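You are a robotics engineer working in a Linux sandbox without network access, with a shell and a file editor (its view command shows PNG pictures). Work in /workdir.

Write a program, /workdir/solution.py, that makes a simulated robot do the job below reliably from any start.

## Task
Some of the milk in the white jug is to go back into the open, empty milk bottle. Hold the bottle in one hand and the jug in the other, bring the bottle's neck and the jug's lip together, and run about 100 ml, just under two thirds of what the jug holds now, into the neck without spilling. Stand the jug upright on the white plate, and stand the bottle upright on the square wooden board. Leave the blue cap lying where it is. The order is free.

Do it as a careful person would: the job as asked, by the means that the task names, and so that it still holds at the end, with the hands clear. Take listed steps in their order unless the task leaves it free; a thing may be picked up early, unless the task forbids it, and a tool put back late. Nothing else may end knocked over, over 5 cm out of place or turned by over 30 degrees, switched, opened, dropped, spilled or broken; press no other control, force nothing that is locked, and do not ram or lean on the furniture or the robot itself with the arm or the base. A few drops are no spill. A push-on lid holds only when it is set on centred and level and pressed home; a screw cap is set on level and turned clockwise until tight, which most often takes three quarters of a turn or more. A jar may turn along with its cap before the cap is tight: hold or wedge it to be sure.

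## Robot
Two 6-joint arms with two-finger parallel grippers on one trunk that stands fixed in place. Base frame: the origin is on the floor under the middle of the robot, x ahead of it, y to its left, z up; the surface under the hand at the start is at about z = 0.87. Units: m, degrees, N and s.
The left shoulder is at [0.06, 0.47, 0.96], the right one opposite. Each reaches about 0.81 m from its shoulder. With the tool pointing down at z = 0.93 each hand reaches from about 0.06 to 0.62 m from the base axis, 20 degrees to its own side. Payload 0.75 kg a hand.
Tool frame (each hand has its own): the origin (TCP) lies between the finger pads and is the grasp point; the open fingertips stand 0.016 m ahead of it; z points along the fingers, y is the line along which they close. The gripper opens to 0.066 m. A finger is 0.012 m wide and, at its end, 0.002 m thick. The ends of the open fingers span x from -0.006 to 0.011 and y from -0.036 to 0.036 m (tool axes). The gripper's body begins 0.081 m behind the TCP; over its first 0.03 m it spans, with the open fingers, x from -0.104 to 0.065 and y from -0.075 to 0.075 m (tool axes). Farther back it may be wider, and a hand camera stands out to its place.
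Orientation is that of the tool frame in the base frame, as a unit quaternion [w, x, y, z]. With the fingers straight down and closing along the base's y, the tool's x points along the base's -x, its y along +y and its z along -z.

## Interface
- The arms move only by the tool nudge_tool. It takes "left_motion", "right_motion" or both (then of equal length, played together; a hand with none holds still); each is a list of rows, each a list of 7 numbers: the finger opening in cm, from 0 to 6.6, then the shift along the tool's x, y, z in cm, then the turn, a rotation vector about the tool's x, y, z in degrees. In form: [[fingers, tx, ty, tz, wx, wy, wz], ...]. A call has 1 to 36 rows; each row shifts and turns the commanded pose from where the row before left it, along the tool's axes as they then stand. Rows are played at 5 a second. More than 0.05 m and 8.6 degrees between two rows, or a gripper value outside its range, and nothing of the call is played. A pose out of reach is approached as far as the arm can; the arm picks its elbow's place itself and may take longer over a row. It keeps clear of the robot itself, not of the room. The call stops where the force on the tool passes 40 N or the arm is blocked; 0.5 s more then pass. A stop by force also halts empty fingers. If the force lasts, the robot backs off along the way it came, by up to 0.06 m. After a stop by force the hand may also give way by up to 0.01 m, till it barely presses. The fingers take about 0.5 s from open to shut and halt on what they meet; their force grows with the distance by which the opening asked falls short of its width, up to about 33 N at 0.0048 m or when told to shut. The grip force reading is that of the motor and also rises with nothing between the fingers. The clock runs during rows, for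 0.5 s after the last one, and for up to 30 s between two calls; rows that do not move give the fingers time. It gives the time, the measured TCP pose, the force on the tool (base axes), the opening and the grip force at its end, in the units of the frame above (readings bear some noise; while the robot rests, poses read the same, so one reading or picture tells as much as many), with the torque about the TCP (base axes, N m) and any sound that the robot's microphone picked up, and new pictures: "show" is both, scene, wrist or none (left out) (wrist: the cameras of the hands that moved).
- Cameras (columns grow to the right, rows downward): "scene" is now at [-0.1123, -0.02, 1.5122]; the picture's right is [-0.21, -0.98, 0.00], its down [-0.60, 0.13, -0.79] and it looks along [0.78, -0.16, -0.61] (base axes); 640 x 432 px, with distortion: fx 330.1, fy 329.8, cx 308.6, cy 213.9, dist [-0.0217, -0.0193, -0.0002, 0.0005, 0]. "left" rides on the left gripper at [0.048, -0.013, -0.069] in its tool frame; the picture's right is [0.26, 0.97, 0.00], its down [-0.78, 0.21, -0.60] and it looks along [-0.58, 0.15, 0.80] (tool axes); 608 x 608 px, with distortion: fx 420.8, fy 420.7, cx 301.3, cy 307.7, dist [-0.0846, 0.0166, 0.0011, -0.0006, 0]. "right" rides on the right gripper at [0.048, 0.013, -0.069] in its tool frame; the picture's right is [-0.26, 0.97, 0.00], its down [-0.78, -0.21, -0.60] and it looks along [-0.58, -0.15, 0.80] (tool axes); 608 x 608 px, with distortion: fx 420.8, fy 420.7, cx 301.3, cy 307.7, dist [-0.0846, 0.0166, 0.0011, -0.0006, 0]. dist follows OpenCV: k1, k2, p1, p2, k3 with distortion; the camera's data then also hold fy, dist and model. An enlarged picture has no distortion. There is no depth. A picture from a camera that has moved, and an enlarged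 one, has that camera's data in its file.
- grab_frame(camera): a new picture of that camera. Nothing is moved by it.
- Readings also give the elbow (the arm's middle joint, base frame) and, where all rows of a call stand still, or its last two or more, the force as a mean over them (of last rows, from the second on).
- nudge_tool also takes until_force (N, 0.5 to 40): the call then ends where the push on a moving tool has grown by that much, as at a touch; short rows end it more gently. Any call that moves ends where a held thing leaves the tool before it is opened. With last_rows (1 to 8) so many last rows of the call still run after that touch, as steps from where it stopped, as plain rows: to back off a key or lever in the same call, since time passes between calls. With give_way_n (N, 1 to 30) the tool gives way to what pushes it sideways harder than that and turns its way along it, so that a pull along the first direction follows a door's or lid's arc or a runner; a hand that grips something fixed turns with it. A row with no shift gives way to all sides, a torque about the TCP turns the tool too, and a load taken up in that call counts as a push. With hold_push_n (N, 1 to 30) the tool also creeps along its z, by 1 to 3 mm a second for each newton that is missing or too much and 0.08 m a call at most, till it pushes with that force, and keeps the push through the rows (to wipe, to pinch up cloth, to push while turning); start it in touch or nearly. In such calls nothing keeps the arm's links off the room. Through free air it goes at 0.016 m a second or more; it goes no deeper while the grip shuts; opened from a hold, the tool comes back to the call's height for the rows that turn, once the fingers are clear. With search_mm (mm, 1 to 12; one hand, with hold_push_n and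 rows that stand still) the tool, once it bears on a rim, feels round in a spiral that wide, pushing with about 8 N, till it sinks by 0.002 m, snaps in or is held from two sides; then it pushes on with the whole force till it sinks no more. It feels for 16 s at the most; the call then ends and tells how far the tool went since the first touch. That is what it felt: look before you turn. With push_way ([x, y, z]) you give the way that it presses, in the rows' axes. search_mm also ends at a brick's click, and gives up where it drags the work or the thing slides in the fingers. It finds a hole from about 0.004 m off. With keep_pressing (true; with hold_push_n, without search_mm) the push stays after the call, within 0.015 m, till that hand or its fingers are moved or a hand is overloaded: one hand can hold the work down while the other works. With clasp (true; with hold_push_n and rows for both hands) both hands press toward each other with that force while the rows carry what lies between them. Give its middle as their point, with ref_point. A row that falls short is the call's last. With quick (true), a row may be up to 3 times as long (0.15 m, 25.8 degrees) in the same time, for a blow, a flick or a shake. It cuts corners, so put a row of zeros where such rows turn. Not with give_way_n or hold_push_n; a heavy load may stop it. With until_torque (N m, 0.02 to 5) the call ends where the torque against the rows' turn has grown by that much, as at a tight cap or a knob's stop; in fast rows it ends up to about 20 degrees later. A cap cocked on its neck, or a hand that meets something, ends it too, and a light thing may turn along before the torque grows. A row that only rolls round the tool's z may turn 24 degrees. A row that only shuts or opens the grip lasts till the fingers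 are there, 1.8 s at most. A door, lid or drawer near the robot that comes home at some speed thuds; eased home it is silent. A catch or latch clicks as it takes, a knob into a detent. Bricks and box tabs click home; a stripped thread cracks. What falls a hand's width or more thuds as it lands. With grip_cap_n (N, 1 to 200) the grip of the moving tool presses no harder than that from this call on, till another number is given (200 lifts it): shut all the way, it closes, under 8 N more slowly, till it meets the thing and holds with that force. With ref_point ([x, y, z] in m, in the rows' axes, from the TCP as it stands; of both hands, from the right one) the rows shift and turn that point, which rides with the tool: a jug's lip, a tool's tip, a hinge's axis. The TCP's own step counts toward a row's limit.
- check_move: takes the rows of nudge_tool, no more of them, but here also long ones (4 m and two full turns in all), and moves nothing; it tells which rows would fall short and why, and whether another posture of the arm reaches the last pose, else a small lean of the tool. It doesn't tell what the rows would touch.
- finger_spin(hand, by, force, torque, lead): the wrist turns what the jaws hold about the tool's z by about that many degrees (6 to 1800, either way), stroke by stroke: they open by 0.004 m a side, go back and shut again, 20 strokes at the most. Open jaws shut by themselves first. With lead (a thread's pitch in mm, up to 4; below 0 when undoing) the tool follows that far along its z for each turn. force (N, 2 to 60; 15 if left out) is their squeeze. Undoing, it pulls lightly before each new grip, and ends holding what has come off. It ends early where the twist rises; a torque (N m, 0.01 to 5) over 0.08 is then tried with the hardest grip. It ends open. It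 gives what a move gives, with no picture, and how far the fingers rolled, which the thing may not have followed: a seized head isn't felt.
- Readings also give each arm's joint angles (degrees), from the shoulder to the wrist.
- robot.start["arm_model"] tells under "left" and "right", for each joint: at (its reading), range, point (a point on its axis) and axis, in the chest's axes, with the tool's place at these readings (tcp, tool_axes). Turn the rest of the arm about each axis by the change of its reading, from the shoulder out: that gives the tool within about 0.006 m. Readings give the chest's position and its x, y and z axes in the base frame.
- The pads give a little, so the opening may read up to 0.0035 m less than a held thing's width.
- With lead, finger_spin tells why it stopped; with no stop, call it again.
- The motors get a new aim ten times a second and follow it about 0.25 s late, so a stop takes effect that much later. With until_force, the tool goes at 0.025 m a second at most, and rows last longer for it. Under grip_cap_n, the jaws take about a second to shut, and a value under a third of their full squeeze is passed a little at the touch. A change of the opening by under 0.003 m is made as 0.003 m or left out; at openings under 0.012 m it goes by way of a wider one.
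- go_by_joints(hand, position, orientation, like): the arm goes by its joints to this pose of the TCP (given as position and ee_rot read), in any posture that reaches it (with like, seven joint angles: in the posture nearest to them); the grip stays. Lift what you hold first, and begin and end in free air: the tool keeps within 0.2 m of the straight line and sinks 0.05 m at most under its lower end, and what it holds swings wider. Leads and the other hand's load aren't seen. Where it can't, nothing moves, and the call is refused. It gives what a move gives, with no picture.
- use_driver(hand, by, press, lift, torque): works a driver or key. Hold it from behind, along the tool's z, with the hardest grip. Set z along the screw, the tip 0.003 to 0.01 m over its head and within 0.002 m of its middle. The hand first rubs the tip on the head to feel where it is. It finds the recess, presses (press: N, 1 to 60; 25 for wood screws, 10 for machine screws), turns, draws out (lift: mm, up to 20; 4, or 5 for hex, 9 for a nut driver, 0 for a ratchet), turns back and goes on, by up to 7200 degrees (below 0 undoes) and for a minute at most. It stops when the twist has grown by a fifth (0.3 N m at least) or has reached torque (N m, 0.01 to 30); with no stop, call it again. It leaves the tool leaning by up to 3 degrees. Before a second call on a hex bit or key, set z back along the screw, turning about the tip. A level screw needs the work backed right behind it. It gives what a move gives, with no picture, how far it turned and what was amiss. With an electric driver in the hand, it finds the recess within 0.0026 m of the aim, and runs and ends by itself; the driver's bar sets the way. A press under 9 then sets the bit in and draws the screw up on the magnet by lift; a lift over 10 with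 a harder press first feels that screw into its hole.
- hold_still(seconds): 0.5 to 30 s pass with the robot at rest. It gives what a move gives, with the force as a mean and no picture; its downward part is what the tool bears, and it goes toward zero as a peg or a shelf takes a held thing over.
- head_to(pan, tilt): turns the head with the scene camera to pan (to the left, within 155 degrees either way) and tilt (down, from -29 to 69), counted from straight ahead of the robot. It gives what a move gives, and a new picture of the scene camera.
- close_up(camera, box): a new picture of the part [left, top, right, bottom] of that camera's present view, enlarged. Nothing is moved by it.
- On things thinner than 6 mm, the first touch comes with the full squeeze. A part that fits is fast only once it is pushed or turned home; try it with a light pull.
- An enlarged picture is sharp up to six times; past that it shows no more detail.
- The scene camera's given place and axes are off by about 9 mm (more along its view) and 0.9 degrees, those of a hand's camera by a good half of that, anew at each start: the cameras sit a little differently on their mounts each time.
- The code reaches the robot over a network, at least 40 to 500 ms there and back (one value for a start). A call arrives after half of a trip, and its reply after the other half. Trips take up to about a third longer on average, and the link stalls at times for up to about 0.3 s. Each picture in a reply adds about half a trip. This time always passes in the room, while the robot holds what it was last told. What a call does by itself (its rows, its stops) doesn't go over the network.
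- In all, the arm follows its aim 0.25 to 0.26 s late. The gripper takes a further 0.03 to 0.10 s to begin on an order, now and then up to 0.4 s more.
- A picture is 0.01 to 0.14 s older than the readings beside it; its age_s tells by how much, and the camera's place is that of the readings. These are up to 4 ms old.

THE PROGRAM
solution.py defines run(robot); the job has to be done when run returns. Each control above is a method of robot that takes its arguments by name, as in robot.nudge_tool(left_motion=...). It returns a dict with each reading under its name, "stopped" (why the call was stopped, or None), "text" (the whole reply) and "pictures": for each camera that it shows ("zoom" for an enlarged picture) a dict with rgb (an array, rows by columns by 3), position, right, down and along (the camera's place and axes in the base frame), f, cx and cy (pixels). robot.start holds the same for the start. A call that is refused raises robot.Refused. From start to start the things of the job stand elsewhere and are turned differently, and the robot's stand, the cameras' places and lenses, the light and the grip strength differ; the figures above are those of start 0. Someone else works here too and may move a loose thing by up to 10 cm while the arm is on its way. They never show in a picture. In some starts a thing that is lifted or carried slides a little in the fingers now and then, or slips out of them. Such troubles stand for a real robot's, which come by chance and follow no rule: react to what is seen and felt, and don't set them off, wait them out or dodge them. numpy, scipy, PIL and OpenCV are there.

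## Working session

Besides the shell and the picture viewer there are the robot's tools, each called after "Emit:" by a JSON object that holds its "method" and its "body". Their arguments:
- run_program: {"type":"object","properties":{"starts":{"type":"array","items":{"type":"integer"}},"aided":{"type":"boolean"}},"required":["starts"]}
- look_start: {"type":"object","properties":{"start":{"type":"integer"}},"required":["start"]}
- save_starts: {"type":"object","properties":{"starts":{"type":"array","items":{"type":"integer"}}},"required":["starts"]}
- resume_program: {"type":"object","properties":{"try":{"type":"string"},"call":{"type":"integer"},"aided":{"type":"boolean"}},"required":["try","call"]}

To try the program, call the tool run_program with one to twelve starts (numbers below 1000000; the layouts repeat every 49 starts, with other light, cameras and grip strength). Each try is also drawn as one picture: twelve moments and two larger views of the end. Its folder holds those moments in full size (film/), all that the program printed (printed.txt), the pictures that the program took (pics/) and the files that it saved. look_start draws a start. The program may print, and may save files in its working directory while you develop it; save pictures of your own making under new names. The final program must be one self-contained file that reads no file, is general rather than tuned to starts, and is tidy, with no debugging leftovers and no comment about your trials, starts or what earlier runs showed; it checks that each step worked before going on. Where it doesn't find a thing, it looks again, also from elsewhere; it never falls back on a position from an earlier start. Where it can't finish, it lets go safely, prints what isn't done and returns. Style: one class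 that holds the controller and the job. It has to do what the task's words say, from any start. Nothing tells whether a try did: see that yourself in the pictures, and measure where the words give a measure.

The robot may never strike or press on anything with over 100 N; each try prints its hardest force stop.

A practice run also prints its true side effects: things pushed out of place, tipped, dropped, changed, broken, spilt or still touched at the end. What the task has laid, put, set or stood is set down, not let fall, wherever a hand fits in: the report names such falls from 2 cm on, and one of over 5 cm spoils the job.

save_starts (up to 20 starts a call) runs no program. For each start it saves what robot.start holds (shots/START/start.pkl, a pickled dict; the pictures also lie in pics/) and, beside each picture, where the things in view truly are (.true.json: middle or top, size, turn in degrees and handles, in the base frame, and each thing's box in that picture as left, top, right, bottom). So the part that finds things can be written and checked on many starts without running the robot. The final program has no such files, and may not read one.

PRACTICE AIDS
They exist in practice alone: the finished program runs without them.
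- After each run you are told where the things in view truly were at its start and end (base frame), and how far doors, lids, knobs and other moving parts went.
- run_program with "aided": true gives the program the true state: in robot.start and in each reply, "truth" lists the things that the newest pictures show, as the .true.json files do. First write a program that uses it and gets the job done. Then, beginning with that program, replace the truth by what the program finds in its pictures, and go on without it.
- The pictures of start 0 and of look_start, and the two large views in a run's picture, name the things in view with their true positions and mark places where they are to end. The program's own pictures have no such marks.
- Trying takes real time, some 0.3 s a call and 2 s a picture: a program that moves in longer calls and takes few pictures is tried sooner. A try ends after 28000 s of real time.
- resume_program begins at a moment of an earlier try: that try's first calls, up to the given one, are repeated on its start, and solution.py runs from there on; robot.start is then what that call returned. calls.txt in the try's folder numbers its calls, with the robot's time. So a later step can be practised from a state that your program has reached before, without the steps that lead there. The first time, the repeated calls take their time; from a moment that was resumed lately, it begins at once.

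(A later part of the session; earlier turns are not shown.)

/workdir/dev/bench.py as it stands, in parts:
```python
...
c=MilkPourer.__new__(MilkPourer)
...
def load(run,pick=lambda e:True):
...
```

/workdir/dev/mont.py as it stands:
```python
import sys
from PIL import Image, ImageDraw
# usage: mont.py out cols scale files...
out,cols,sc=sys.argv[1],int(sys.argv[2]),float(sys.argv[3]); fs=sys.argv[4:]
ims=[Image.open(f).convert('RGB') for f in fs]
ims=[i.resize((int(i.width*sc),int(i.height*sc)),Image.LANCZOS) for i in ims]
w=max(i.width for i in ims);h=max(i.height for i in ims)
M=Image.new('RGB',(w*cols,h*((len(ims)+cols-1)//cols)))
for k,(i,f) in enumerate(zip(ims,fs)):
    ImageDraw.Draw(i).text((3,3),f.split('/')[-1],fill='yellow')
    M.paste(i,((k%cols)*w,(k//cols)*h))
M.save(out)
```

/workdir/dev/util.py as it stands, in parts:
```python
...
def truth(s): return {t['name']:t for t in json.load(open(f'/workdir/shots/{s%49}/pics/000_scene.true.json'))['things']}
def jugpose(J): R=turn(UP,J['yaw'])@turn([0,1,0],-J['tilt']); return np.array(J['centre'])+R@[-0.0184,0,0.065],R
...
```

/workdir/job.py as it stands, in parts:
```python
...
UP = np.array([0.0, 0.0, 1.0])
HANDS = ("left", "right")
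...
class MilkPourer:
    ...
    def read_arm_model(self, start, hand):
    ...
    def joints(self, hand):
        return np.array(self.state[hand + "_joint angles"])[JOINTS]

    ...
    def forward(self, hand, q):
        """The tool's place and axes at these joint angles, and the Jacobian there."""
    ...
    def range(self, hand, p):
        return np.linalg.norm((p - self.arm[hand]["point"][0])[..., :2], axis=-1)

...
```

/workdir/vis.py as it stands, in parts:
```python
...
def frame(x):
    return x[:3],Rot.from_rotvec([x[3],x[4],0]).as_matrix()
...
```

```bash
cd /workdir/runs; sed -n '/turn_jug/,/STOP/p' 026_start47/trace.txt | cut -c1-150; grep -A3 STOP 026_start47/trace.txt | tail -2 | cut -c1-150; echo; sed -n '/take_bottle/,/EXC/p' 026_start9/trace.txt | sed 's/ F \[.*//' | cut -c1-150 | head -34; for s in 9 47 21 5 31; do grep -B1 " edge " 026_start$s/trace.txt | grep -v '^--' | sed 's/.*tilt \([0-9.]*\) yaw.* \([0-9]*\)$/tilt \1 (\2)/; s/.*edge/edge/' | tr '\n' ' '; echo; done; python ../dev/mont.py ../dev/v.png 3 0.6 $(for s in 9 47 21 5 31; do ls 026_start$s/f*tilted* | head -1; done)
```

```text
 10   1.8 turn_jug
 11  11.3     mv r 18 [0.4195, -0.0679, 1.0548] [48 18 70  1 65 -3] w 0.066 F [-12.4, -12.9, -5.7]
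 12  11.3   fit7 seek body 0.54 [ 0.4429 -0.0117  0.9944] d [-0.7 -2.9  1.9] tilt 7.8 yaw 120 T [0.429, 0.004, 0.935] 119.0 0
 12  11.3   fit8 seek body 0.54 [ 0.4429 -0.0117  0.9944] d [-14.2  -9.1  10. ] tilt 7.8 yaw 120 T [0.429, 0.004, 0.935] 119.0 0
 12  11.3   fit9 seek body 0.54 [ 0.4429 -0.0117  0.9944] d [-8.5 -8.2 15.5] tilt 7.8 yaw 120 T [0.429, 0.004, 0.935] 119.0 0
 12  11.3   fit10 seek body 0.54 [ 0.4429 -0.0117  0.9944] d [-27.7 -15.3  18.2] tilt 7.8 yaw 121 T [0.429, 0.004, 0.935] 119.0 0
 12  11.3   fit11 seek body 0.54 [ 0.4429 -0.0117  0.9944] d [ -1.7 -12.2  16. ] tilt 7.8 yaw 119 T [0.429, 0.004, 0.935] 119.0 0
 12  11.3   fit12 seek body 0.54 [ 0.4429 -0.0117  0.9944] d [ 10.3   1.6 -10.3] tilt 7.7 yaw 119 T [0.429, 0.004, 0.935] 119.0 0
 12  11.3   fit13 with_handle jug 0.53 [ 0.4428 -0.0117  0.9944] d [-0.  0. -0.] tilt 7.8 yaw 121 T [0.429, 0.004, 0.935] 119.0 0
 13  14.3     mv r 3 [0.4644, -0.0575, 1.0282] [48 26 64 -6 63 -4] w 0.0401 F [-13.4, -14.6, -5.8]
 14  14.3   fit14 sight body 0.52 [ 0.4385 -0.009   0.9932] d [-4.3  2.7 -1.2] tilt 7.6 yaw 120 T [0.429, 0.004, 0.935] 119.0 0
 15  16.8     mv r 4 [0.4787, -0.0412, 0.987] [47 31 63 -6 58 -4] w 0.0401 F [-13.8, -15.6, -2.9]
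 16  17.7     mv r 1 [0.4784, -0.0399, 0.9844] [47 31 64 -6 57 -4] w 0.0401 F [17.0, 18.8, 2.7]
 17  18.7     mv r 1 [0.4766, -0.0397, 0.9886] [48 31 64 -6 57 -4] w 0.0401 F [12.6, 12.0, -2.2]
 18  20.4     mv r 5 [0.4742, -0.0383, 0.9886] [48 31 64 -5 57 -4] w 0.0037 F [-3.1, -2.5, 0.1]
 19  21.8     mv r 3 [0.4733, -0.0398, 1.0099] [48 31 59 -5 63 -4] w 0.0037 F [-5.1, -5.7, -11.0]
 20  24.6     mv r 10 [0.4018, -0.1665, 1.017] [ 43   2 102  -3  48  -9] w 0.0037 F [11.4, 12.5, 1.1]
 21  29.5     mv r 21 [0.3226, -0.1527, 1.011] [ 59  26  68 -18 109 122] w 0.0037 F [-10.0, -16.4, -7.4]
 22  31.1     mv r 4 [0.3232, -0.151, 0.9969] [ 59  25  72 -18 104 125] w 0.0048 F [0.8, 7.6, 17.2]
 23  32.0     mv r 1 [0.3227, -0.1516, 0.9937] [ 59  25  72 -18 104 125] w 0.0058 F [-3.5, 0.0, 16.2]
 24  33.0     mv r 1 [0.3227, -0.1518, 0.9936] [ 59  25  72 -18 104 125] w 0.0054 F [5.0, 18.4, 31.5]
 25  34.2    ! STOP stopped in row 1 (right hand): the force on the tool passed its limit at 40 N (the readings are from after the stop); the commande
 25  34.2   EXC turn_jug the right hand was stopped: stopped in row 1 (right hand): the force on the tool passed its limit at 40 N (the readings are f
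 25  34.2   EXC take_jug the right hand was stopped: stopped in row 1 (right hand): the force on the tool passed its limit at 40 N (the readings are f
 25  34.2   EXC pour the right hand was stopped: stopped in row 1 (right hand): the force on the tool passed its limit at 40 N (the readings are from 
 25  34.2 jug_aside
 25  34.2 put_back left
 25  34.2 withdraw left
 25  34.2 put_back right
 25  34.2 withdraw right
 26  35.8     mv r 4 [0.3229, -0.1556, 0.9873] [ 58  25  73 -18 104 124] w 0.0323 F [0.8, 3.8, 3.2]
 27  37.5     mv r 5 [0.3211, -0.1334, 1.0236] [ 60  30  58 -18 115 121] w 0.0323 F [-11.2, -18.9, -8.3]
 28  42.7     mv r 22 [0.2977, -0.4729, 1.156] [ -1 -20  92   1 108  -2] w 0.066 F [11.1, 0.7, 9.4]
 28  42.7 pour
 28  42.7 take_jug
 28  42.7 find jug
 30  42.7   fit15 find body 0.07 [ 0.4552 -0.0058  1.0023] d [-1.6 -7.4  2.3] tilt 0.3 yaw -180 T [0.374, -0.137, 0.935] 7.0 0
 31  42.7   fit16 find body 0.60 [ 0.3602 -0.1296  1.0002] d [ 0.2 -1.6  0.2] tilt 0.1 yaw 165 T [0.374, -0.137, 0.935] 7.0 0
 31  42.7   colour jug [1.]
 31  42.7   fit17 with_handle jug 0.60 [ 0.3602 -0.1296  1.0002] d [-0. -0. -0.] tilt 0.1 yaw -16 T [0.374, -0.137, 0.935] 7.0 0
 32  48.2     mv r 15 [0.3578, -0.248, 1.0491] [ 18 -14 118  44  57 -75] w 0.066 F [1.8, -1.3, 7.0]
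 33  49.1     mv r 1 [0.3555, -0.2485, 1.0263] [ 18 -14 123  47  53 -80] w 0.066 F [1.1, -1.5, 6.5]
 34  49.1   fit18 seek body 0.53 [ 0.34   -0.1417  0.972 ] d [  2.3 -37.   17.6] tilt 7.3 yaw -17 T [0.374, -0.137, 0.935] 7.0 0
 34  49.1   fit19 seek body 0.53 [ 0.34   -0.1418  0.972 ] d [-0.2 -9.4  0.2] tilt 7.3 yaw -16 T [0.374, -0.137, 0.935] 7.0 0
 34  49.1   fit20 seek body 0.53 [ 0.34   -0.1418  0.972 ] d [  3.1 -24.    7.2] tilt 7.3 yaw -16 T [0.374, -0.137, 0.935] 7.0 0
 34  49.1   fit21 seek body 0.53 [ 0.3401 -0.1417  0.972 ] d [-13.9 -34.9  13.6] tilt 7.3 yaw -16 T [0.374, -0.137, 0.935] 7.0 0
 34  49.1   fit22 seek body 0.39 [ 0.3411 -0.1373  0.9699] d [ -5.1 -31.7  12.4] tilt 7.3 yaw -16 T [0.374, -0.137, 0.935] 7.0 0
 34  49.1   fit23 seek body 0.52 [ 0.34   -0.1417  0.972 ] d [  9.4 -38.7  16.1] tilt 7.3 yaw -17 T [0.374, -0.137, 0.935] 7.0 0
 34  49.1   fit24 with_handle jug 0.53 [ 0.34   -0.1419  0.972 ] d [ 0. -0.  0.] tilt 7.3 yaw 11 T [0.374, -0.137, 0.935] 7.0 0
 35  52.5     mv r 5 [0.4185, -0.1872, 0.9527] [  16   20  104   68   70 -121] w 0.066 F [-13.6, -3.6, 0.1]
 36  52.5   fit25 sight jug 0.47 [ 0.3295 -0.1389  0.9719] d [-10.5   3.   -0.2] tilt 6.1 yaw 13 T [0.374, -0.137, 0.935] 7.0 0
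 37  55.0     mv r 4 [0.4149, -0.1534, 0.9426] [  20   24  102   70   68 -122] w 0.0299 F [-12.4, -5.9, 3.0]
 38  56.5     mv r 4 [0.4105, -0.1222, 0.9257] [  24   27  101   73   65 -122] w 0.0299 F [-11.1, -6.7, 2.6]
 39  58.3     mv r 5 [0.41, -0.1213, 0.9254] [  24   27  101   73   64 -122] w 0.0102 F [0.9, 0.5, 0.8]
 40  58.3   fit26 sight jug 0.58 [ 0.3305 -0.1326  0.9778] d [0.9 6.3 6. ] tilt 6.2 yaw 16 T [0.372, -0.135, 0.935] 8.0 0
 40  58.3 take_bottle
 40  58.3 find bottle
 42  58.3   fit27 find neck 0.68 [0.5044 0.1918 1.1094] d [ 0.3  0.1 -0.1] tilt 0.2 yaw -162 T [0.505, 0.181, 0.991] -152.0 0
 42  58.3   colour bottle [0.9759]
 43  67.5     mv l 36 [0.4142, 0.247, 1.2059] [ 51 -17 106 -63  51 -99] w 0.066 F [-0.5, -2.0, 7.7]
 44  68.8     mv l 3 [0.4003, 0.2109, 1.2128] [  55  -17  107  -68   46 -106] w 0.066 F [-0.3, -1.1, 7.4]
 45  68.8   fit28 seek neck 0.60 [0.504  0.1838 1.1024] d [-6.1  2.4  5.8] tilt 3.5 yaw -0 T [0.505, 0.181, 0.991] -152.0 0
 46  70.8     mv l 4 [0.4395, 0.1991, 1.1137] [ 50  -8 118 -90  37 -78] w 0.066 F [-1.9, -2.0, 6.3]
 47  70.8   fit29 seek neck 0.70 [0.5059 0.1919 1.1071] d [-2.1  0.3  2.8] tilt 4.1 yaw -0 T [0.505, 0.181, 0.991] -152.0 0
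 48  72.4     mv l 2 [0.4728, 0.2017, 1.1071] [ 45  -4 114 -90  30 -76] w 0.066 F [-10.4, 9.5, -1.8]
 49  73.4     mv l 1 [0.4732, 0.1989, 1.1086] [ 45  -4 113 -89  30 -77] w 0.066 F [-3.5, 3.8, -6.6]
 50  73.4   fit30 sight neck 0.72 [0.507  0.1909 1.1081] d [ 1.1 -1.   0.9] tilt 4.1 yaw -0 T [0.505, 0.181, 0.991] -152.0 0
 51  75.1     mv l 3 [0.4992, 0.1909, 1.1017] [ 43   1 109 -92  28 -75] w 0.066 F [-11.3, 8.7, -1.6]
 52  76.0     mv l 1 [0.5012, 0.1913, 1.1028] [ 43   1 109 -93  28 -74] w 0.066 F [-0.5, -1.2, 5.3]
 53  77.0     mv l 1 [0.5008, 0.1924, 1.1001] [ 43   1 109 -92  28 -74] w 0.066 F [5.2, -2.1, 1.1]
 54  79.1     mv l 6 [0.5006, 0.1921, 1.0999] [ 43   1 109 -92  28 -75] w 0.0367 F [0.8, -0.6, 0.0]
 55  79.1   fit31 sight neck 0.73 [0.5074 0.191  1.1086] d [0.5 0.1 0.5] tilt 4.1 yaw -0 T [0.505, 0.181, 0.992] -152.0 0
 55  79.1 jug_aside
 56  81.7     mv r 7 [0.4093, -0.1207, 0.9994] [  24   20   96   68   68 -110] w 0.0102 F [-1.8, 0.5, -12.5]
 57  85.9     mv r 17 [0.4915, -0.3592, 1.0079] [  -8    9  110   70   66 -113] w 0.0102 F [-0.7, 0.7, -10.2]
 58  85.9   fit32 watch_jug body 0.69 [ 0.4436 -0.3292  1.0812] d [28.3 -0.5 18.3] tilt 1.5 yaw -19 T [0.455, -0.347, 1.016] -25.0 1
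 58  85.9 lift_bottle
 59  89.7     mv l 12 [0.4997, 0.1908, 1.1037] [ 43   0 108 -90  28 -78] w 0.035 F [3.3, -2.0, -10.0]
 60  89.7   fit33 track_neck neck 0.70 [0.5062 0.1896 1.1115] d [-0.   0.4 -0.9] tilt 0.2 yaw -0 T [0.504, 0.18, 0.994] -153.0 0
 61  91.6     mv l 4 [0.4866, 0.1984, 1.1295] [ 43  -4 108 -82  29 -87] w 0.035 F [3.5, 0.6, -9.2]
 62  95.6     mv l 16 [0.384, -0.0972, 1.1246] [  68   25   69  -62   31 -109] w 0.035 F [-7.4, 19.7, -5.7]
 63  96.5     mv l 1 [0.3846, -0.0971, 1.1266] [  68   25   69  -62   31 -109] w 0.035 F [2.3, -5.9, -9.3]
 64  97.5     mv l 1 [0.3853, -0.0959, 1.129] [  68   25   69  -62   31 -110] w 0.035 F [3.1, -7.1, -8.2]
 65  98.4     mv l 1 [0.3849, -0.0956, 1.1299] [  68   25   69  -62   31 -110] w 0.035 F [-0.4, 4.3, -6.5]
 66  98.4   fit34 track_neck neck 0.71 [ 0.3903 -0.0999  1.1375] d [ 0.1 -0.1 -0.2] tilt 0.4 yaw -27 T [0.385, -0.105, 1.019] -179.0 1
 67 100.3     mv r 4 [0.5271, -0.322, 1.0617] [ -3  16  88  64  76 -99] w 0.0102 F [-16.0, 0.3, -6.0]
 68 103.1     mv r 10 [0.5582, -0.2197, 1.1801] [  11   14   72   60   59 -101] w 0.0102 F [-17.7, -4.4, -9.4]
 69 105.4     mv r 8 [0.5477, -0.1351, 1.2002] [  23   14   72   57   43 -107] w 0.0102 F [-16.4, -8.5, -9.5]
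 70 105.4   fit35 watch_jug body 0.59 [ 0.4684 -0.1131  1.2079] d [  7.6  -5.1 -12.6] tilt 40.3 yaw -6 T [0.52, -0.137, 1.17] -17.0 41
 70 105.4 gauge
 71 108.6     mv r 10 [0.5084, -0.1247, 1.222] [  28    6   83   66   33 -127] w 0.0102 F [19.2, 8.1, 4.8]
 73 109.9   fit36 watch_jug tilted 0.56 [ 0.4356 -0.1045  1.2062] d [ 6.5 -0.2 -4.3] tilt 53.7 yaw -8 T [0.495, -0.129, 1.183] -21.0 54
 73 109.9   edge 16.0 sharp 0.052 V 172.5
 74 111.5     mv r 2 [0.5042, -0.1225, 1.2246] [  28    6   83   68   34 -129] w 0.0102 F [-7.4, -1.2, -9.3]
 76 112.9   fit37 watch_jug tilted 0.59 [ 0.4312 -0.1035  1.2111] d [-0.1 -0.3  0.6] tilt 53.6 yaw -8 T [0.49, -0.126, 1.187] -22.0 54
 76 112.9   edge 16.0 sharp 0.055 V 171.6
 76 112.9 run_out 69.32670511395534 79.23355732239864
 77 115.3     mv r 6 [0.4806, -0.12, 1.2296] [  30    1   90   76   29 -142] w 0.0102 F [17.0, 7.6, 2.8]
 78 115.3   fit38 track_neck neck 0.66 [ 0.3908 -0.0992  1.1399] d [ 0.  -0.  -0.1] tilt 0.4 yaw -27 T [0.386, -0.105, 1.021] -179.0 1
 78 115.3   fit39 track_lip body 0.55 [ 0.414  -0.1027  1.2052] d [ 1.1 -0.1  0.1] tilt 61.4 yaw -8 T [0.475, -0.126, 1.187] -25.0 61
 78 115.3   lip True [-0.3  0.  22.7] tilt 61.1
 79 117.1     mv r 3 [0.4746, -0.1192, 1.2305] [  31    0   91   78   28 -148] w 0.0102 F [16.5, 7.7, 1.8]
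 80 117.1   fit40 track_neck neck 0.75 [ 0.3908 -0.0992  1.14  ] d [ 0. -0. -0.] tilt 0.5 yaw -27 T [0.386, -0.105, 1.021] -179.0 1
 80 117.1   fit41 track_lip body 0.55 [ 0.411 -0.103  1.201] d [ 1.4 -0.6 -1.2] tilt 64.6 yaw -8 T [0.473, -0.126, 1.187] -26.0 64
 80 117.1   lip True [ 0.3  0.8 17.2] tilt 64.3
 81 118.9     mv r 3 [0.4772, -0.118, 1.2329] [  30    1   89   73   29 -139] w 0.0102 F [-12.9, -6.3, -9.5]
 81 118.9 gauge
 82 120.4     mv r 4 [0.4998, -0.1216, 1.2292] [  28    5   83   68   33 -130] w 0.0102 F [-13.1, -6.6, -9.8]
 84 121.8   fit42 watch_jug tilted 0.54 [ 0.4276 -0.1029  1.2122] d [-2.5  0.4  0.9] tilt 54.9 yaw -9 T [0.487, -0.126, 1.19] -22.0 55
 84 121.8   edge 14.8 sharp 0.051 V 172.3
 85 123.5     mv r 2 [0.5049, -0.1233, 1.2272] [  27    6   82   67   35 -127] w 0.0102 F [-10.7, -6.0, -6.6]
 87 124.8   fit43 watch_jug tilted 0.59 [ 0.4323 -0.1042  1.2134] d [-0.5  0.2  0.9] tilt 53.2 yaw -8 T [0.491, -0.127, 1.189] -21.0 53
 87 124.8   edge 16.4 sharp 0.053 V 171.4
 87 124.8 jug_aside
 88 126.2     mv r 1 [0.511, -0.1242, 1.2264] [  27    6   81   66   35 -125] w 0.0102 F [-15.5, -6.0, -10.9]
 89 128.8     mv r 9 [0.5547, -0.2123, 1.2037] [  12   14   70   62   59 -103] w 0.0102 F [-19.8, -2.7, -13.0]
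 90 131.7     mv r 10 [0.53, -0.3242, 1.089] [ -3  10  94  69  67 -99] w 0.0102 F [1.6, 1.4, 2.4]
 91 133.9     mv r 7 [0.4703, -0.3553, 1.0129] [  -9    5  116   75   66 -119] w 0.0102 F [15.5, -1.0, -5.6]
 91 133.9 stand_bottle
 92 134.8     mv l 1 [0.3854, -0.0948, 1.136] [  68   24   68  -61   31 -111] w 0.035 F [-2.1, 7.5, -10.0]
 93 140.6     mv l 25 [0.3981, 0.3946, 1.1524] [ 34 -34 131 -75  42 -92] w 0.035 F [9.6, -9.1, 3.0]
 93 140.6 find board
 95 140.6   fit44 find board 0.49 [0.406  0.3929 0.8866] d [-0.6  2.5  0.6] tilt 0.2 yaw 59 T [0.406, 0.382, 0.879] -121.0 0
 95 140.6   colour board [0.7716]
 96 140.6   fit45 track_neck neck 0.79 [0.4045 0.396  1.1602] d [-0.1  0.   0.1] tilt 2.0 yaw 21 T [0.41, 0.387, 1.045] -132.0 2
 97 144.2     mv l 8 [0.4027, 0.388, 1.1171] [ 35 -31 136 -81  40 -84] w 0.035 F [-0.2, 2.6, 8.3]
 97 144.2 withdraw left
 98 145.7     mv l 4 [0.4024, 0.3897, 1.1156] [ 35 -31 136 -81  40 -84] w 0.066 F [6.6, -3.0, -2.5]
 99 147.5     mv l 5 [0.3472, 0.3876, 1.1362] [ 48 -41 138 -75  55 -89] w 0.066 F [11.4, -6.4, 4.1]
100 148.7     mv l 2 [0.3344, 0.3824, 1.1801] [ 53 -43 130 -70  62 -99] w 0.066 F [5.1, -2.6, -8.4]
101 156.4     mv l 35 [0.3077, 0.4714, 1.1521] [  0 -18  90   0 109   0] w 0.066 F [-10.3, -1.6, -12.8]
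101 156.4 find bottle
103 156.4   fit46 find neck 0.81 [0.4064 0.3893 1.1276] d [-0.3 -1.1  1.7] tilt 0.1 yaw -143 T [0.409, 0.38, 1.009] -132.0 0
103 156.4   colour bottle [1.]
103 156.4 find board
105 156.4   fit47 find board 0.48 [0.4036 0.3917 0.8892] d [-5.4 -4.2  2.6] tilt 0.1 yaw 59 T [0.406, 0.382, 0.879] -121.0 0
105 156.4   colour board [0.5505]
105 156.4 stand_jug
106 156.4   fit48 watch_jug body 0.68 [ 0.4179 -0.3269  1.0843] d [ 2.7  2.4 20.1] tilt 5.3 yaw -19 T [0.434, -0.344, 1.02] -26.0 5
107 163.3     mv r 19 [0.6603, -0.0424, 0.9641] [ 28  57  36  48  41 -57] w 0.0102 F [-23.6, -12.4, -2.3]
108 163.3   fit49 watch_jug body 0.62 [ 0.6143 -0.0059  1.0403] d [-6.2  0.6  3.5] tilt 5.3 yaw -26 T [0.62, -0.027, 0.974] -29.0 5
108 163.3 find plate
110 163.3   fit50 find plate 0.85 [ 0.6231 -0.0105  0.8894] d [-0.8 -3.1  0.5] tilt 0.3 yaw 179 T [0.62, -0.023, 0.88] 90.0 0
110 163.3   colour plate [0.7182]
111 165.8     mv r 3 [0.6778, -0.0458, 0.949] [ 27  60  34  51  36 -64] w 0.0102 F [-18.7, -9.2, 0.9]
112 165.8   fit51 watch_jug body 0.66 [ 0.6278 -0.0093  1.018 ] d [ 3.1 -1.  -2.1] tilt 0.3 yaw -26 T [0.641, -0.031, 0.952] -31.0 0
113 167.8     mv r 4 [0.6753, -0.0472, 0.9367] [ 27  59  38  55  34 -69] w 0.0102 F [29.2, 13.8, -4.3]
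113 167.8 withdraw right
114 169.3     mv r 4 [0.6749, -0.0474, 0.9362] [ 27  59  38  55  34 -68] w 0.0323 F [-1.6, -2.7, -2.9]
115 171.1     mv r 5 [0.6488, -0.0905, 0.9585] [ 25  45  61  68  33 -83] w 0.0323 F [23.4, 10.1, -4.0]
116 173.5     mv r 8 [0.6072, -0.1266, 1.1911] [ 23  30  43  40  54 -46] w 0.0323 F [-15.1, -6.9, -10.6]
117 177.9     mv r 18 [0.2973, -0.4732, 1.1617] [ -1 -20  91   0 109   0] w 0.066 F [10.5, 0.9, 8.4]
117 177.9 find jug
119 177.9   fit52 find body 0.60 [ 0.6275 -0.0102  1.0066] d [-2.4  0.1  1.7] tilt 0.1 yaw 179 T [0.64, -0.032, 0.941] -31.0 0
119 177.9   colour jug [1.]
119 177.9   fit53 with_handle jug 0.60 [ 0.6275 -0.0102  1.0066] d [-0.  0.  0.] tilt 0.1 yaw -1 T [0.64, -0.032, 0.941] -31.0 0
119 177.9 find plate
121 177.9   fit54 find plate 0.84 [ 0.6231 -0.0105  0.8894] d [ 0.1  0.  -0. ] tilt 0.3 yaw 179 T [0.62, -0.023, 0.88] 90.0 0
121 177.9   colour plate [0.6897]
 25  34.2   EXC turn_jug the right hand was stopped: stopped in row 1 (right hand): the force on the tool passed its limit at 40 N (the readings are f
 25  34.2   EXC take_jug the right hand was stopped: stopped in row 1 (right hand): the force on the tool passed its limit at 40 N (the readings are f

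 36  43.6 take_bottle
 36  43.6 find bottle
 38  43.6   fit23 find neck 0.73 [ 0.5051 -0.1464  1.1106] d [0.1 0.  0.1] tilt 0.2 yaw 167 T [0.517, -0.153, 0.991] -164.0 0
 38  43.6   colour bottle [0.9884]
 39  52.1     mv l 36 [0.5004, 0.0578, 1.1897] [  49   15   67  -29   39 -118] w 0.0659
 40  54.3     mv l 8 [0.4327, -0.0729, 1.1974] [  60   22   62  -35   24 -144] w 0.0659
 41  54.3   fit24 seek neck 0.63 [ 0.5329 -0.1376  1.0967] d [  8.8  -8.2 -12.5] tilt 2.4 yaw 0 T [0.517, -0.153, 0.991] -164.0 0
 42  56.0     mv l 4 [0.4878, -0.0873, 1.1091] [  55   32   64  -58   10 -120] w 0.0659
 43  56.9     mv l 1 [0.4859, -0.0877, 1.1045] [  55   32   65  -58   10 -121] w 0.0659
 44  56.9   fit25 seek neck 0.76 [ 0.5389 -0.1372  1.1049] d [-4.   4.8  3.5] tilt 1.3 yaw 0 T [0.517, -0.153, 0.991] -164.0 0
 45  58.0     mv l 2 [0.5158, -0.1137, 1.0996] [  54   43   45  -28   18 -152] w 0.0659
 46  58.9     mv l 1 [0.5164, -0.1137, 1.1002] [  54   43   45  -26   18 -153] w 0.0659
 47  59.8     mv l 1 [0.5157, -0.1123, 1.1114] [  54   42   45  -26   17 -153] w 0.0659
 48  60.6     mv l 1 [0.5154, -0.1122, 1.1058] [  54   42   46  -28   17 -152] w 0.0659
 49  60.6   fit26 sight neck 0.65 [ 0.534  -0.1413  1.1014] d [-4.9 -4.  -3.4] tilt 2.6 yaw -1 T [0.517, -0.153, 0.991] -164.0 0
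 50  62.0     mv l 3 [0.5299, -0.1374, 1.0887] [  54   58   18  -16   31 -164] w 0.0659
 51  62.8     mv l 1 [0.5273, -0.135, 1.1039] [  54   55   22  -17   28 -163] w 0.0659
 52  63.7     mv l 1 [0.528, -0.1356, 1.103] [  54   56   20  -16   29 -164] w 0.0659
 53  64.5     mv l 1 [0.5286, -0.1349, 1.1033] [  54   56   20  -16   29 -163] w 0.0659
 54  66.4     mv l 6 [0.528, -0.1361, 1.1024] [  54   56   19  -16   29 -163] w 0.0357
 55  66.4   fit27 sight neck 0.71 [ 0.534  -0.1423  1.1022] d [-0.  -1.   0.8] tilt 3.2 yaw 0 T [0.518, -0.152, 0.992] -164.0 1
 55  66.4 jug_aside
 56  68.3     mv r 6 [0.4613, -0.375, 0.9966] [ -12    4  122   77   63 -117] w 0.0102
 57  69.5     mv r 3 [0.493, -0.3584, 1.0083] [  -9   11  109   73   69 -115] w 0.0102
 58  69.5   fit28 watch_jug body 0.66 [ 0.4202 -0.3328  1.0685] d [31.3  2.2  0.9] tilt 3.7 yaw -19 T [0.449, -0.345, 1.004] -22.0 4
 58  69.5 lift_bottle
 58  69.5   EXC lift_bottle the left hand cannot reach [ 0.53 -0.14  1.11]
 65  85.8 take_bottle
 65  85.8 find bottle
 67  85.8   fit29 find neck 0.73 [ 0.506  -0.147   1.1107] d [-2.  -0.7  0.1] tilt 0.1 yaw 167 T [0.518, -0.154, 0.991] -164.0 0
 67  85.8   colour bottle [0.9735]
 68  93.9     mv l 36 [0.5016, 0.0558, 1.1845] [  49   16   67  -28   40 -118] w 0.0658
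 69  96.3     mv l 8 [0.4319, -0.0796, 1.1919] [  60   24   60  -34   24 -146] w 0.0658
 70  96.3   fit30 seek neck 0.67 [ 0.5374 -0.1406  1.1017] d [ 2.1 -0.4 -1.8] tilt 0.4 yaw 0 T [0.518, -0.154, 0.991] -164.0 0
tilt 54.7 (55) edge 14.4 sharp 0.051 V 168.0 tilt 54.0 (54) edge 15.6 sharp 0.051 V 171.5 tilt 55.1 (55) edge 14.6 sharp 0.033 V 172.5 tilt 52.7 (53) edge 17.0 sharp 0.055 V 171.9 
tilt 53.7 (54) edge 16.0 sharp 0.052 V 172.5 tilt 53.6 (54) edge 16.0 sharp 0.055 V 171.6 tilt 54.9 (55) edge 14.8 sharp 0.051 V 172.3 tilt 53.2 (53) edge 16.4 sharp 0.053 V 171.4 
tilt 55.3 (56) edge 14.4 sharp 0.018 V 172.4 tilt 53.1 (53) edge 16.8 sharp 0.030 V 173.3 tilt 55.2 (55) edge 14.6 sharp 0.032 V 172.6 tilt 52.7 (53) edge 17.2 sharp 0.041 V 173.5 
tilt 54.4 (55) edge 15.2 sharp 0.047 V 171.6 tilt 52.7 (53) edge 16.8 sharp 0.051 V 170.8 tilt 53.9 (54) edge 18.8 sharp 0.021 V 192.5 tilt 53.3 (54) edge 16.4 sharp 0.031 V 172.4 tilt 56.4 (57) edge 13.2 sharp 0.027 V 171.4 
tilt 54.5 (55) edge 15.2 sharp 0.051 V 172.5 tilt 52.7 (53) edge 17.0 sharp 0.052 V 171.9 tilt 55.4 (55) edge 13.8 sharp 0.050 V 168.6 tilt 52.7 (53) edge 16.8 sharp 0.053 V 171.0 
```

View /workdir/dev/v.png

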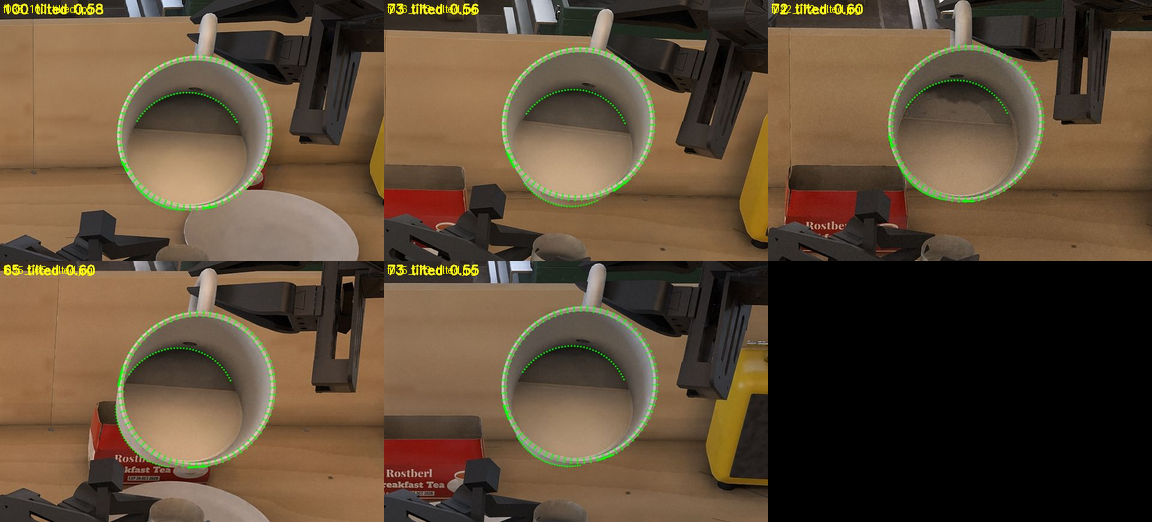

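```bash
cd /workdir/dev; cat > t4.py <<'E'
# joint-offset model of hand errors, from hand-camera sights of standing things
from bench import *
from util import jugpose
import sys
for run in sorted(glob.glob('/workdir/runs/02[56]_start*')):
    log=pickle.load(open(run+'/log.pkl','rb')); c.state=log[0]; c.arm={h:c.read_arm_model(log[0],h) for h in HANDS}
    V=pickle.load(open(run+'/views.pkl','rb')); obs={}
    for k,n,name,who,v,p,R,a,kw,out,*w in V:
        if who in('sight','seek','sight_jug') and 'mask' in v and out[2]>0.41 and name!='neck' and w[1]>0.02:
            if n not in obs or out[2]>obs[n][2]: obs[n]=out
    A=[];b=[];rows=[]
    for n,(p,R,sc) in list(obs.items())[:5]:
        c.state=[r for r in log[:n+1] if 'left_position' in r][-1]
        T=[t for r in log[:n+1] for t in (r.get('truth') or []) if t['name']=='plastic water jug'][-1]; tp,tR=jugpose(T)
        q=c.joints('right'); at,ax,J=c.forward('right',q)
        Jp=J[:3]+np.cross(J[3:].T,p-at).T; e=np.cross(R[:,2],UP)   # rotation taking read to true
        A.append(np.r_[Jp/0.003,J[3:5]/np.radians(0.7)]); b.append(np.r_[(tp-p)/0.003,e[:2]/np.radians(0.7)]); rows.append((np.round(q),np.round(np.degrees(e[:2]),1),np.round(1000*(tp-p))))
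    if len(A)<3: continue
    A=np.vstack(A);b=np.concatenate(b); x=np.linalg.solve(A.T@A+np.diag(1/np.radians([1,1,1,3,3,3])**2),A.T@b)
    res=(b-A@x).reshape(-1,5)*[3,3,3,.7,.7]
    print(run[-11:],'dq',np.round(np.degrees(x),1))
    for r,e in zip(rows,res): print('    ',r[0].astype(int),'rot',r[1],'pos',r[2],'resid',np.round(e,1))
E
python t4.py
```

```text
/025_start0 dq [-0.6  0.  -0.1 -0.7  1.  -0.3]
     [  0 -19  91   0 109   0] rot [-0.   0.2] pos [-8. -5.  4.] resid [-4.6  2.5  6.5  0.6 -0.7]
     [  0 -19  91   0 109   0] rot [ 0. -0.] pos [-1. -8. -0.] resid [ 2.7 -0.9  1.9  0.7 -0.9]
     [30 -8 94  0 94 -4] rot [-3.   0.9] pos [-1. -9. -4.] resid [-0.7 -1.3 -4.1 -2.   0.5]
     [ 25  -3  99   2  83 -10] rot [-3.   0.7] pos [-1. -9. -5.] resid [-1.2 -1.5 -4.8 -2.   0.2]
     [  0 -20  91   1 109   0] rot [ 0. -0.] pos [-1. -8. -0.] resid [ 2.8 -0.6  2.   0.7 -0.9]
025_start17 dq [ 0.1  0.3  0.7  0.4 -0.5 -0.1]
     [  0 -19  91   0 109   0] rot [-0.1  0.7] pos [  6.   8. -17.] resid [  7.3   4.3 -13.1  -0.5   0.2]
     [  0 -19  91   0 109   0] rot [0. 0.] pos [-0. 13. -0.] resid [ 1.4  8.8  3.5 -0.4 -0.5]
     [ 36  22  55   0 104  -3] rot [-1.   0.9] pos [-3. -4. -3.] resid [-1.1 -6.5  2.7 -1.   0.3]
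     [35 28 55  0 96 -4] rot [-1.1  0.7] pos [-1. -5. -3.] resid [ 0.3 -7.3  3.1 -1.1  0. ]
     [  0 -20  91   0 109   0] rot [-0.  0.] pos [ 1. 13. -0.] resid [ 1.8  8.7  4.2 -0.4 -0.5]
025_start21 dq [ 0.6  0.9 -1.1 -1.1  0.   0.8]
     [  0 -19  91   0 109   0] rot [-0.6  1.3] pos [-2. -5. -3.] resid [-10.9   0.3   1.    0.5   1.5]
     [  0 -19  91   0 109   0] rot [0. 0.] pos [16. -1.  0.] resid [6.8 4.1 4.4 1.1 0.2]
     [ 42  19  60   0 102  -3] rot [-3.1 -3.5] pos [ 5.  1. -4.] resid [ 0.3 -1.6 -2.  -2.4 -2.6]
     [36 26 59  4 96 -9] rot [-2.9 -3.6] pos [ 1. -1. -8.] resid [-3.  -4.6 -5.  -2.1 -2.9]
     [  0 -20  91   1 109   0] rot [0. 0.] pos [16. -2.  0.] resid [6.9 3.2 4.3 1.1 0.2]
025_start47 dq [-0.1 -2.2  1.5  0.2  1.6  3.6]
     [  0 -19  91   0 109   0] rot [-2.2 -0.8] pos [ 12. -30.  -1.] resid [  0.2 -23.   -1.7  -2.3  -1.7]
     [  0 -19  91   0 109   0] rot [-0. -0.] pos [ -4. -11.   0.] resid [-14.9  -2.6  -0.5  -0.1  -0.9]
     [48 18 71  1 65 -4] rot [5.3 5.7] pos [-5. -0.  6.] resid [ 2.6 10.2 -1.7  4.8  3.7]
     [48 26 63 -6 63 -4] rot [4.9 5.7] pos [-1. -3.  7.] resid [ 5.1  3.9 -3.5  4.1  4. ]
     [  0 -20  92   0 108   0] rot [0. 0.] pos [-4. -9. -0.] resid [-7.2 -6.  -1.8 -0.2 -0.9]
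/025_start5 dq [-0.5  0.7  0.   1.7 -0.7 -0.2]
     [  0 -19  91   0 109   0] rot [ 0.  -0.6] pos [-3. 17. 22.] resid [-5.7  7.2 16.  -1.6 -0.6]
     [  0 -19  91   0 109   0] rot [-0.  0.] pos [10. 12. -0.] resid [ 6.8  2.8 -6.3 -1.6  0. ]
     [33  2 92  2 60 -4] rot [0.8 2. ] pos [-1. -1. -4.] resid [-2.6 -5.1 -1.3 -0.6  1.2]
     [32 13 84  1 55 -6] rot [0.7 2.1] pos [ 0. -3. -3.] resid [-1.6 -5.6  0.6 -0.7  1.3]
     [  0 -21  91   1 109  -1] rot [-0. -0.] pos [12. 12. -1.] resid [ 8.4  2.9 -4.9 -1.6  0. ]
/025_start9 dq [-0.3 -0.7  1.5  1.9 -0.6  5.4]
     [  0 -19  91   0 109   0] rot [0.9 0.6] pos [  6.   1. -14.] resid [ -1.4   0.8 -13.6  -0.8   0.5]
     [  0 -19  91   0 109   0] rot [0. 0.] pos [ 7. -4.  0.] resid [-1.  -5.1  0.8 -1.7 -0.1]
     [16 -4 90  0 95 -4] rot [5.2 0.5] pos [-3. 11.  1.] resid [ 1.4  7.8  4.3  3.6 -0.1]
     [14  3 91 -5 87 -7] rot [5.2 0.2] pos [-1.  7.  2.] resid [-0.3  0.4  3.9  3.4  0.1]
     [  0 -20  91   0 109   0] rot [-0.  0.] pos [ 7. -5. -0.] resid [-1.3 -5.6  0.5 -1.8 -0.1]
026_start21 dq [ 1.8  0.6 -0.4 -4.4 -0.6 -5.6]
     [ 42  19  60  -1 102  -3] rot [-3.1 -3.4] pos [ 5.  1. -4.] resid [ 0.3  1.4 -0.4 -0.2 -0.3]
     [36 26 59  4 96 -9] rot [-3.  -3.6] pos [ 0. -1. -8.] resid [ 0.4  1.4 -0.5 -0.1 -0.4]
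     [ 17 -11 120  48  54 -81] rot [-5.3 -5.3] pos [-16.   5. -18.] resid [-0.9  0.4 -1.6 -0.3 -0. ]
     [  12   14  116   90   60 -120] rot [-3.9 -6.3] pos [-24.   9. -23.] resid [ 0.1 -0.5 -0.1  0.9 -0.4]
026_start31 dq [-0.3 -0.1  0.4  1.5 -1.   1.1]
     [ 36  19  61   0 102  -3] rot [ 1.7 -0.2] pos [-1.  5. -2.] resid [-1.  -0.6 -1.6  0.1 -0.5]
     [32 25 60 -2 97 -7] rot [ 2.  -0.7] pos [ 1.  4. -2.] resid [ 0.1 -1.3 -2.1  0.3 -0.8]
     [  7 -10 119  48  58 -85] rot [1.8 0.5] pos [ 6. -0.  4.] resid [-1.  -0.3 -0.3  0.3  0.1]
     [   5   16  110   77   66 -122] rot [1.6 1. ] pos [8. 0. 4.] resid [-0.2  0.2  0.6  0.8 -0.1]
026_start47 dq [-2.7 -0.7  0.6  7.   0.3  0.8]
     [48 18 70  1 65 -3] rot [5.2 5.7] pos [-5. -0.  6.] resid [-2.1  0.5  0.3  0.4  0.2]
     [48 26 64 -6 63 -4] rot [4.9 5.7] pos [-1. -3.  7.] resid [-1.3 -0.9 -0.3 -0.   0.2]
     [ 18 -14 123  47  53 -80] rot [6.8 2.6] pos [16.  3. 28.] resid [ 1.5 -4.3  1.   0.3 -0.1]
     [  16   20  104   68   70 -121] rot [5.5 2.4] pos [26. -0. 28.] resid [ 0.5 -3.5 -0.5 -0.   0.2]
/026_start5 dq [-0.8  0.5 -0.3  1.9  1.  -0. ]
     [33  2 92  2 59 -5] rot [0.8 2. ] pos [-1. -1. -5.] resid [ 0.4  0.1 -0.7 -0.1  0. ]
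     [32 13 83  1 55 -6] rot [0.8 2.1] pos [ 0. -3. -3.] resid [ 0.6 -0.8  0.2 -0.1  0.1]
     [  0  -5 114  48  62 -89] rot [2.1 0.8] pos [4. 2. 7.] resid [ 0.8  1.   0.6  0.1 -0.1]
/026_start9 dq [-1.9 -0.5  0.6  4.7 -0.9 -0.9]
     [16 -4 90  0 95 -4] rot [5.3 0.5] pos [-3. 12.  1.] resid [-0.9 -0.1 -0.1  0.5 -0.1]
     [14  3 91 -5 87 -7] rot [5.3 0.2] pos [-1.  7.  2.] resid [-0.3 -0.4 -0.8  0.5 -0.2]
     [-24 -18 127  48  71 -97] rot [ 3.5 -2.6] pos [15. -5. 18.] resid [-1.9 -2.5  0.5  0.2  0.1]
     [ -23    2  132   75   66 -128] rot [ 2.  -1.8] pos [ 18. -13.  12.] resid [-0.9 -1.4  0.  -0.2  0.1]
```

```bash
cd /workdir/dev
cat > t5.py <<'E'
from util import *
r=[]
for s in range(49):
    T=truth(s); b=np.array(T['milk bottle']['centre']); j=jugpose(T['plastic water jug'])[0]
    r.append((round(float(np.hypot(b[0]-.06,b[1]-.47)),3),s,b[:2].tolist(),np.round(j[:2],2).tolist(),T['veneered panel']['centre'][:2]))
r.sort(); print([x[0] for x in r]); [print(x) for x in r[-5:]]
E
python t5.py; sed -n '/^ 65 .*take_bottle/,/fit.*track_neck/p' ../runs/026_start9/trace.txt | sed 's/ F \[.*//; s/ T \[.*//' | cut -c1-120 | sed -n 8,30p
```

```text
[0.428, 0.493, 0.494, 0.526, 0.53, 0.531, 0.541, 0.543, 0.548, 0.557, 0.562, 0.572, 0.574, 0.577, 0.579, 0.58, 0.584, 0.595, 0.6, 0.601, 0.603, 0.613, 0.614, 0.617, 0.624, 0.627, 0.632, 0.632, 0.633, 0.634, 0.635, 0.639, 0.647, 0.647, 0.649, 0.653, 0.657, 0.658, 0.66, 0.667, 0.682, 0.69, 0.702, 0.713, 0.716, 0.718, 0.728, 0.751, 0.773]
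(0.716, 11, [0.532, -0.068], [0.37, -0.2], [0.425, 0.191])
(0.718, 27, [0.542, -0.062], [0.35, -0.22], [0.448, 0.135])
(0.728, 7, [0.527, -0.088], [0.4, -0.31], [0.434, 0.123])
(0.751, 12, [0.528, -0.117], [0.36, -0.4], [0.398, 0.079])
(0.773, 9, [0.517, -0.153], [0.41, -0.35], [0.43, 0.116])
 71  98.3     mv l 4 [0.4915, -0.0906, 1.0966] [  55   34   62  -49   11 -129] w 0.0658
 72  99.1     mv l 1 [0.4848, -0.0885, 1.1199] [  55   32   63  -54   11 -125] w 0.0658
 73  99.9     mv l 1 [0.4877, -0.0905, 1.1139] [  55   33   62  -51   11 -128] w 0.0658
 74 100.7     mv l 1 [0.4901, -0.0912, 1.1081] [  55   33   62  -50   11 -129] w 0.0658
 75 100.7   fit31 seek neck 0.76 [ 0.5389 -0.1383  1.1065] d [ 3.5 -1.7 -0. ] tilt 0.9 yaw 0
 76 101.9     mv l 2 [0.5172, -0.1135, 1.1047] [  54   43   47  -34   14 -146] w 0.0658
 77 101.9   fit32 sight neck 0.68 [ 0.5365 -0.1411  1.1036] d [-2.4 -2.8 -2.9] tilt 0.2 yaw -0
 78 103.2     mv l 3 [0.5333, -0.1366, 1.0984] [  54   55   24  -20   24 -160] w 0.0658
 79 104.0     mv l 1 [0.5315, -0.1353, 1.0983] [  54   54   27  -22   22 -158] w 0.0658
 80 104.8     mv l 1 [0.5303, -0.1367, 1.0984] [  54   54   27  -21   22 -159] w 0.0658
 81 105.6     mv l 1 [0.5324, -0.1368, 1.0976] [  54   55   25  -21   23 -159] w 0.0658
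 82 107.4     mv l 6 [0.533, -0.1363, 1.0996] [  54   55   25  -22   23 -158] w 0.0358
 83 107.4   fit33 sight neck 0.65 [ 0.5375 -0.1409  1.1028] d [ 1.   0.2 -0.8] tilt 1.0 yaw 0
 83 107.4 jug_aside
 84 108.3     mv r 1 [0.4606, -0.3596, 1.0031] [ -10    7  115   71   70 -113] w 0.0104
 85 108.3   fit34 watch_jug body 0.66 [ 0.3876 -0.336   1.0628] d [-1.5  0.1 -3.5] tilt 3.3 yaw -18
 85 108.3 lift_bottle
 86 111.5     mv l 12 [0.5331, -0.1366, 1.1048] [  54   57   20  -19   26 -161] w 0.0358
 87 111.5   fit35 track_neck neck 0.63 [ 0.5377 -0.1413  1.1078] d [ 0.  -0.1 -0.1] tilt 1.1 yaw -0
```

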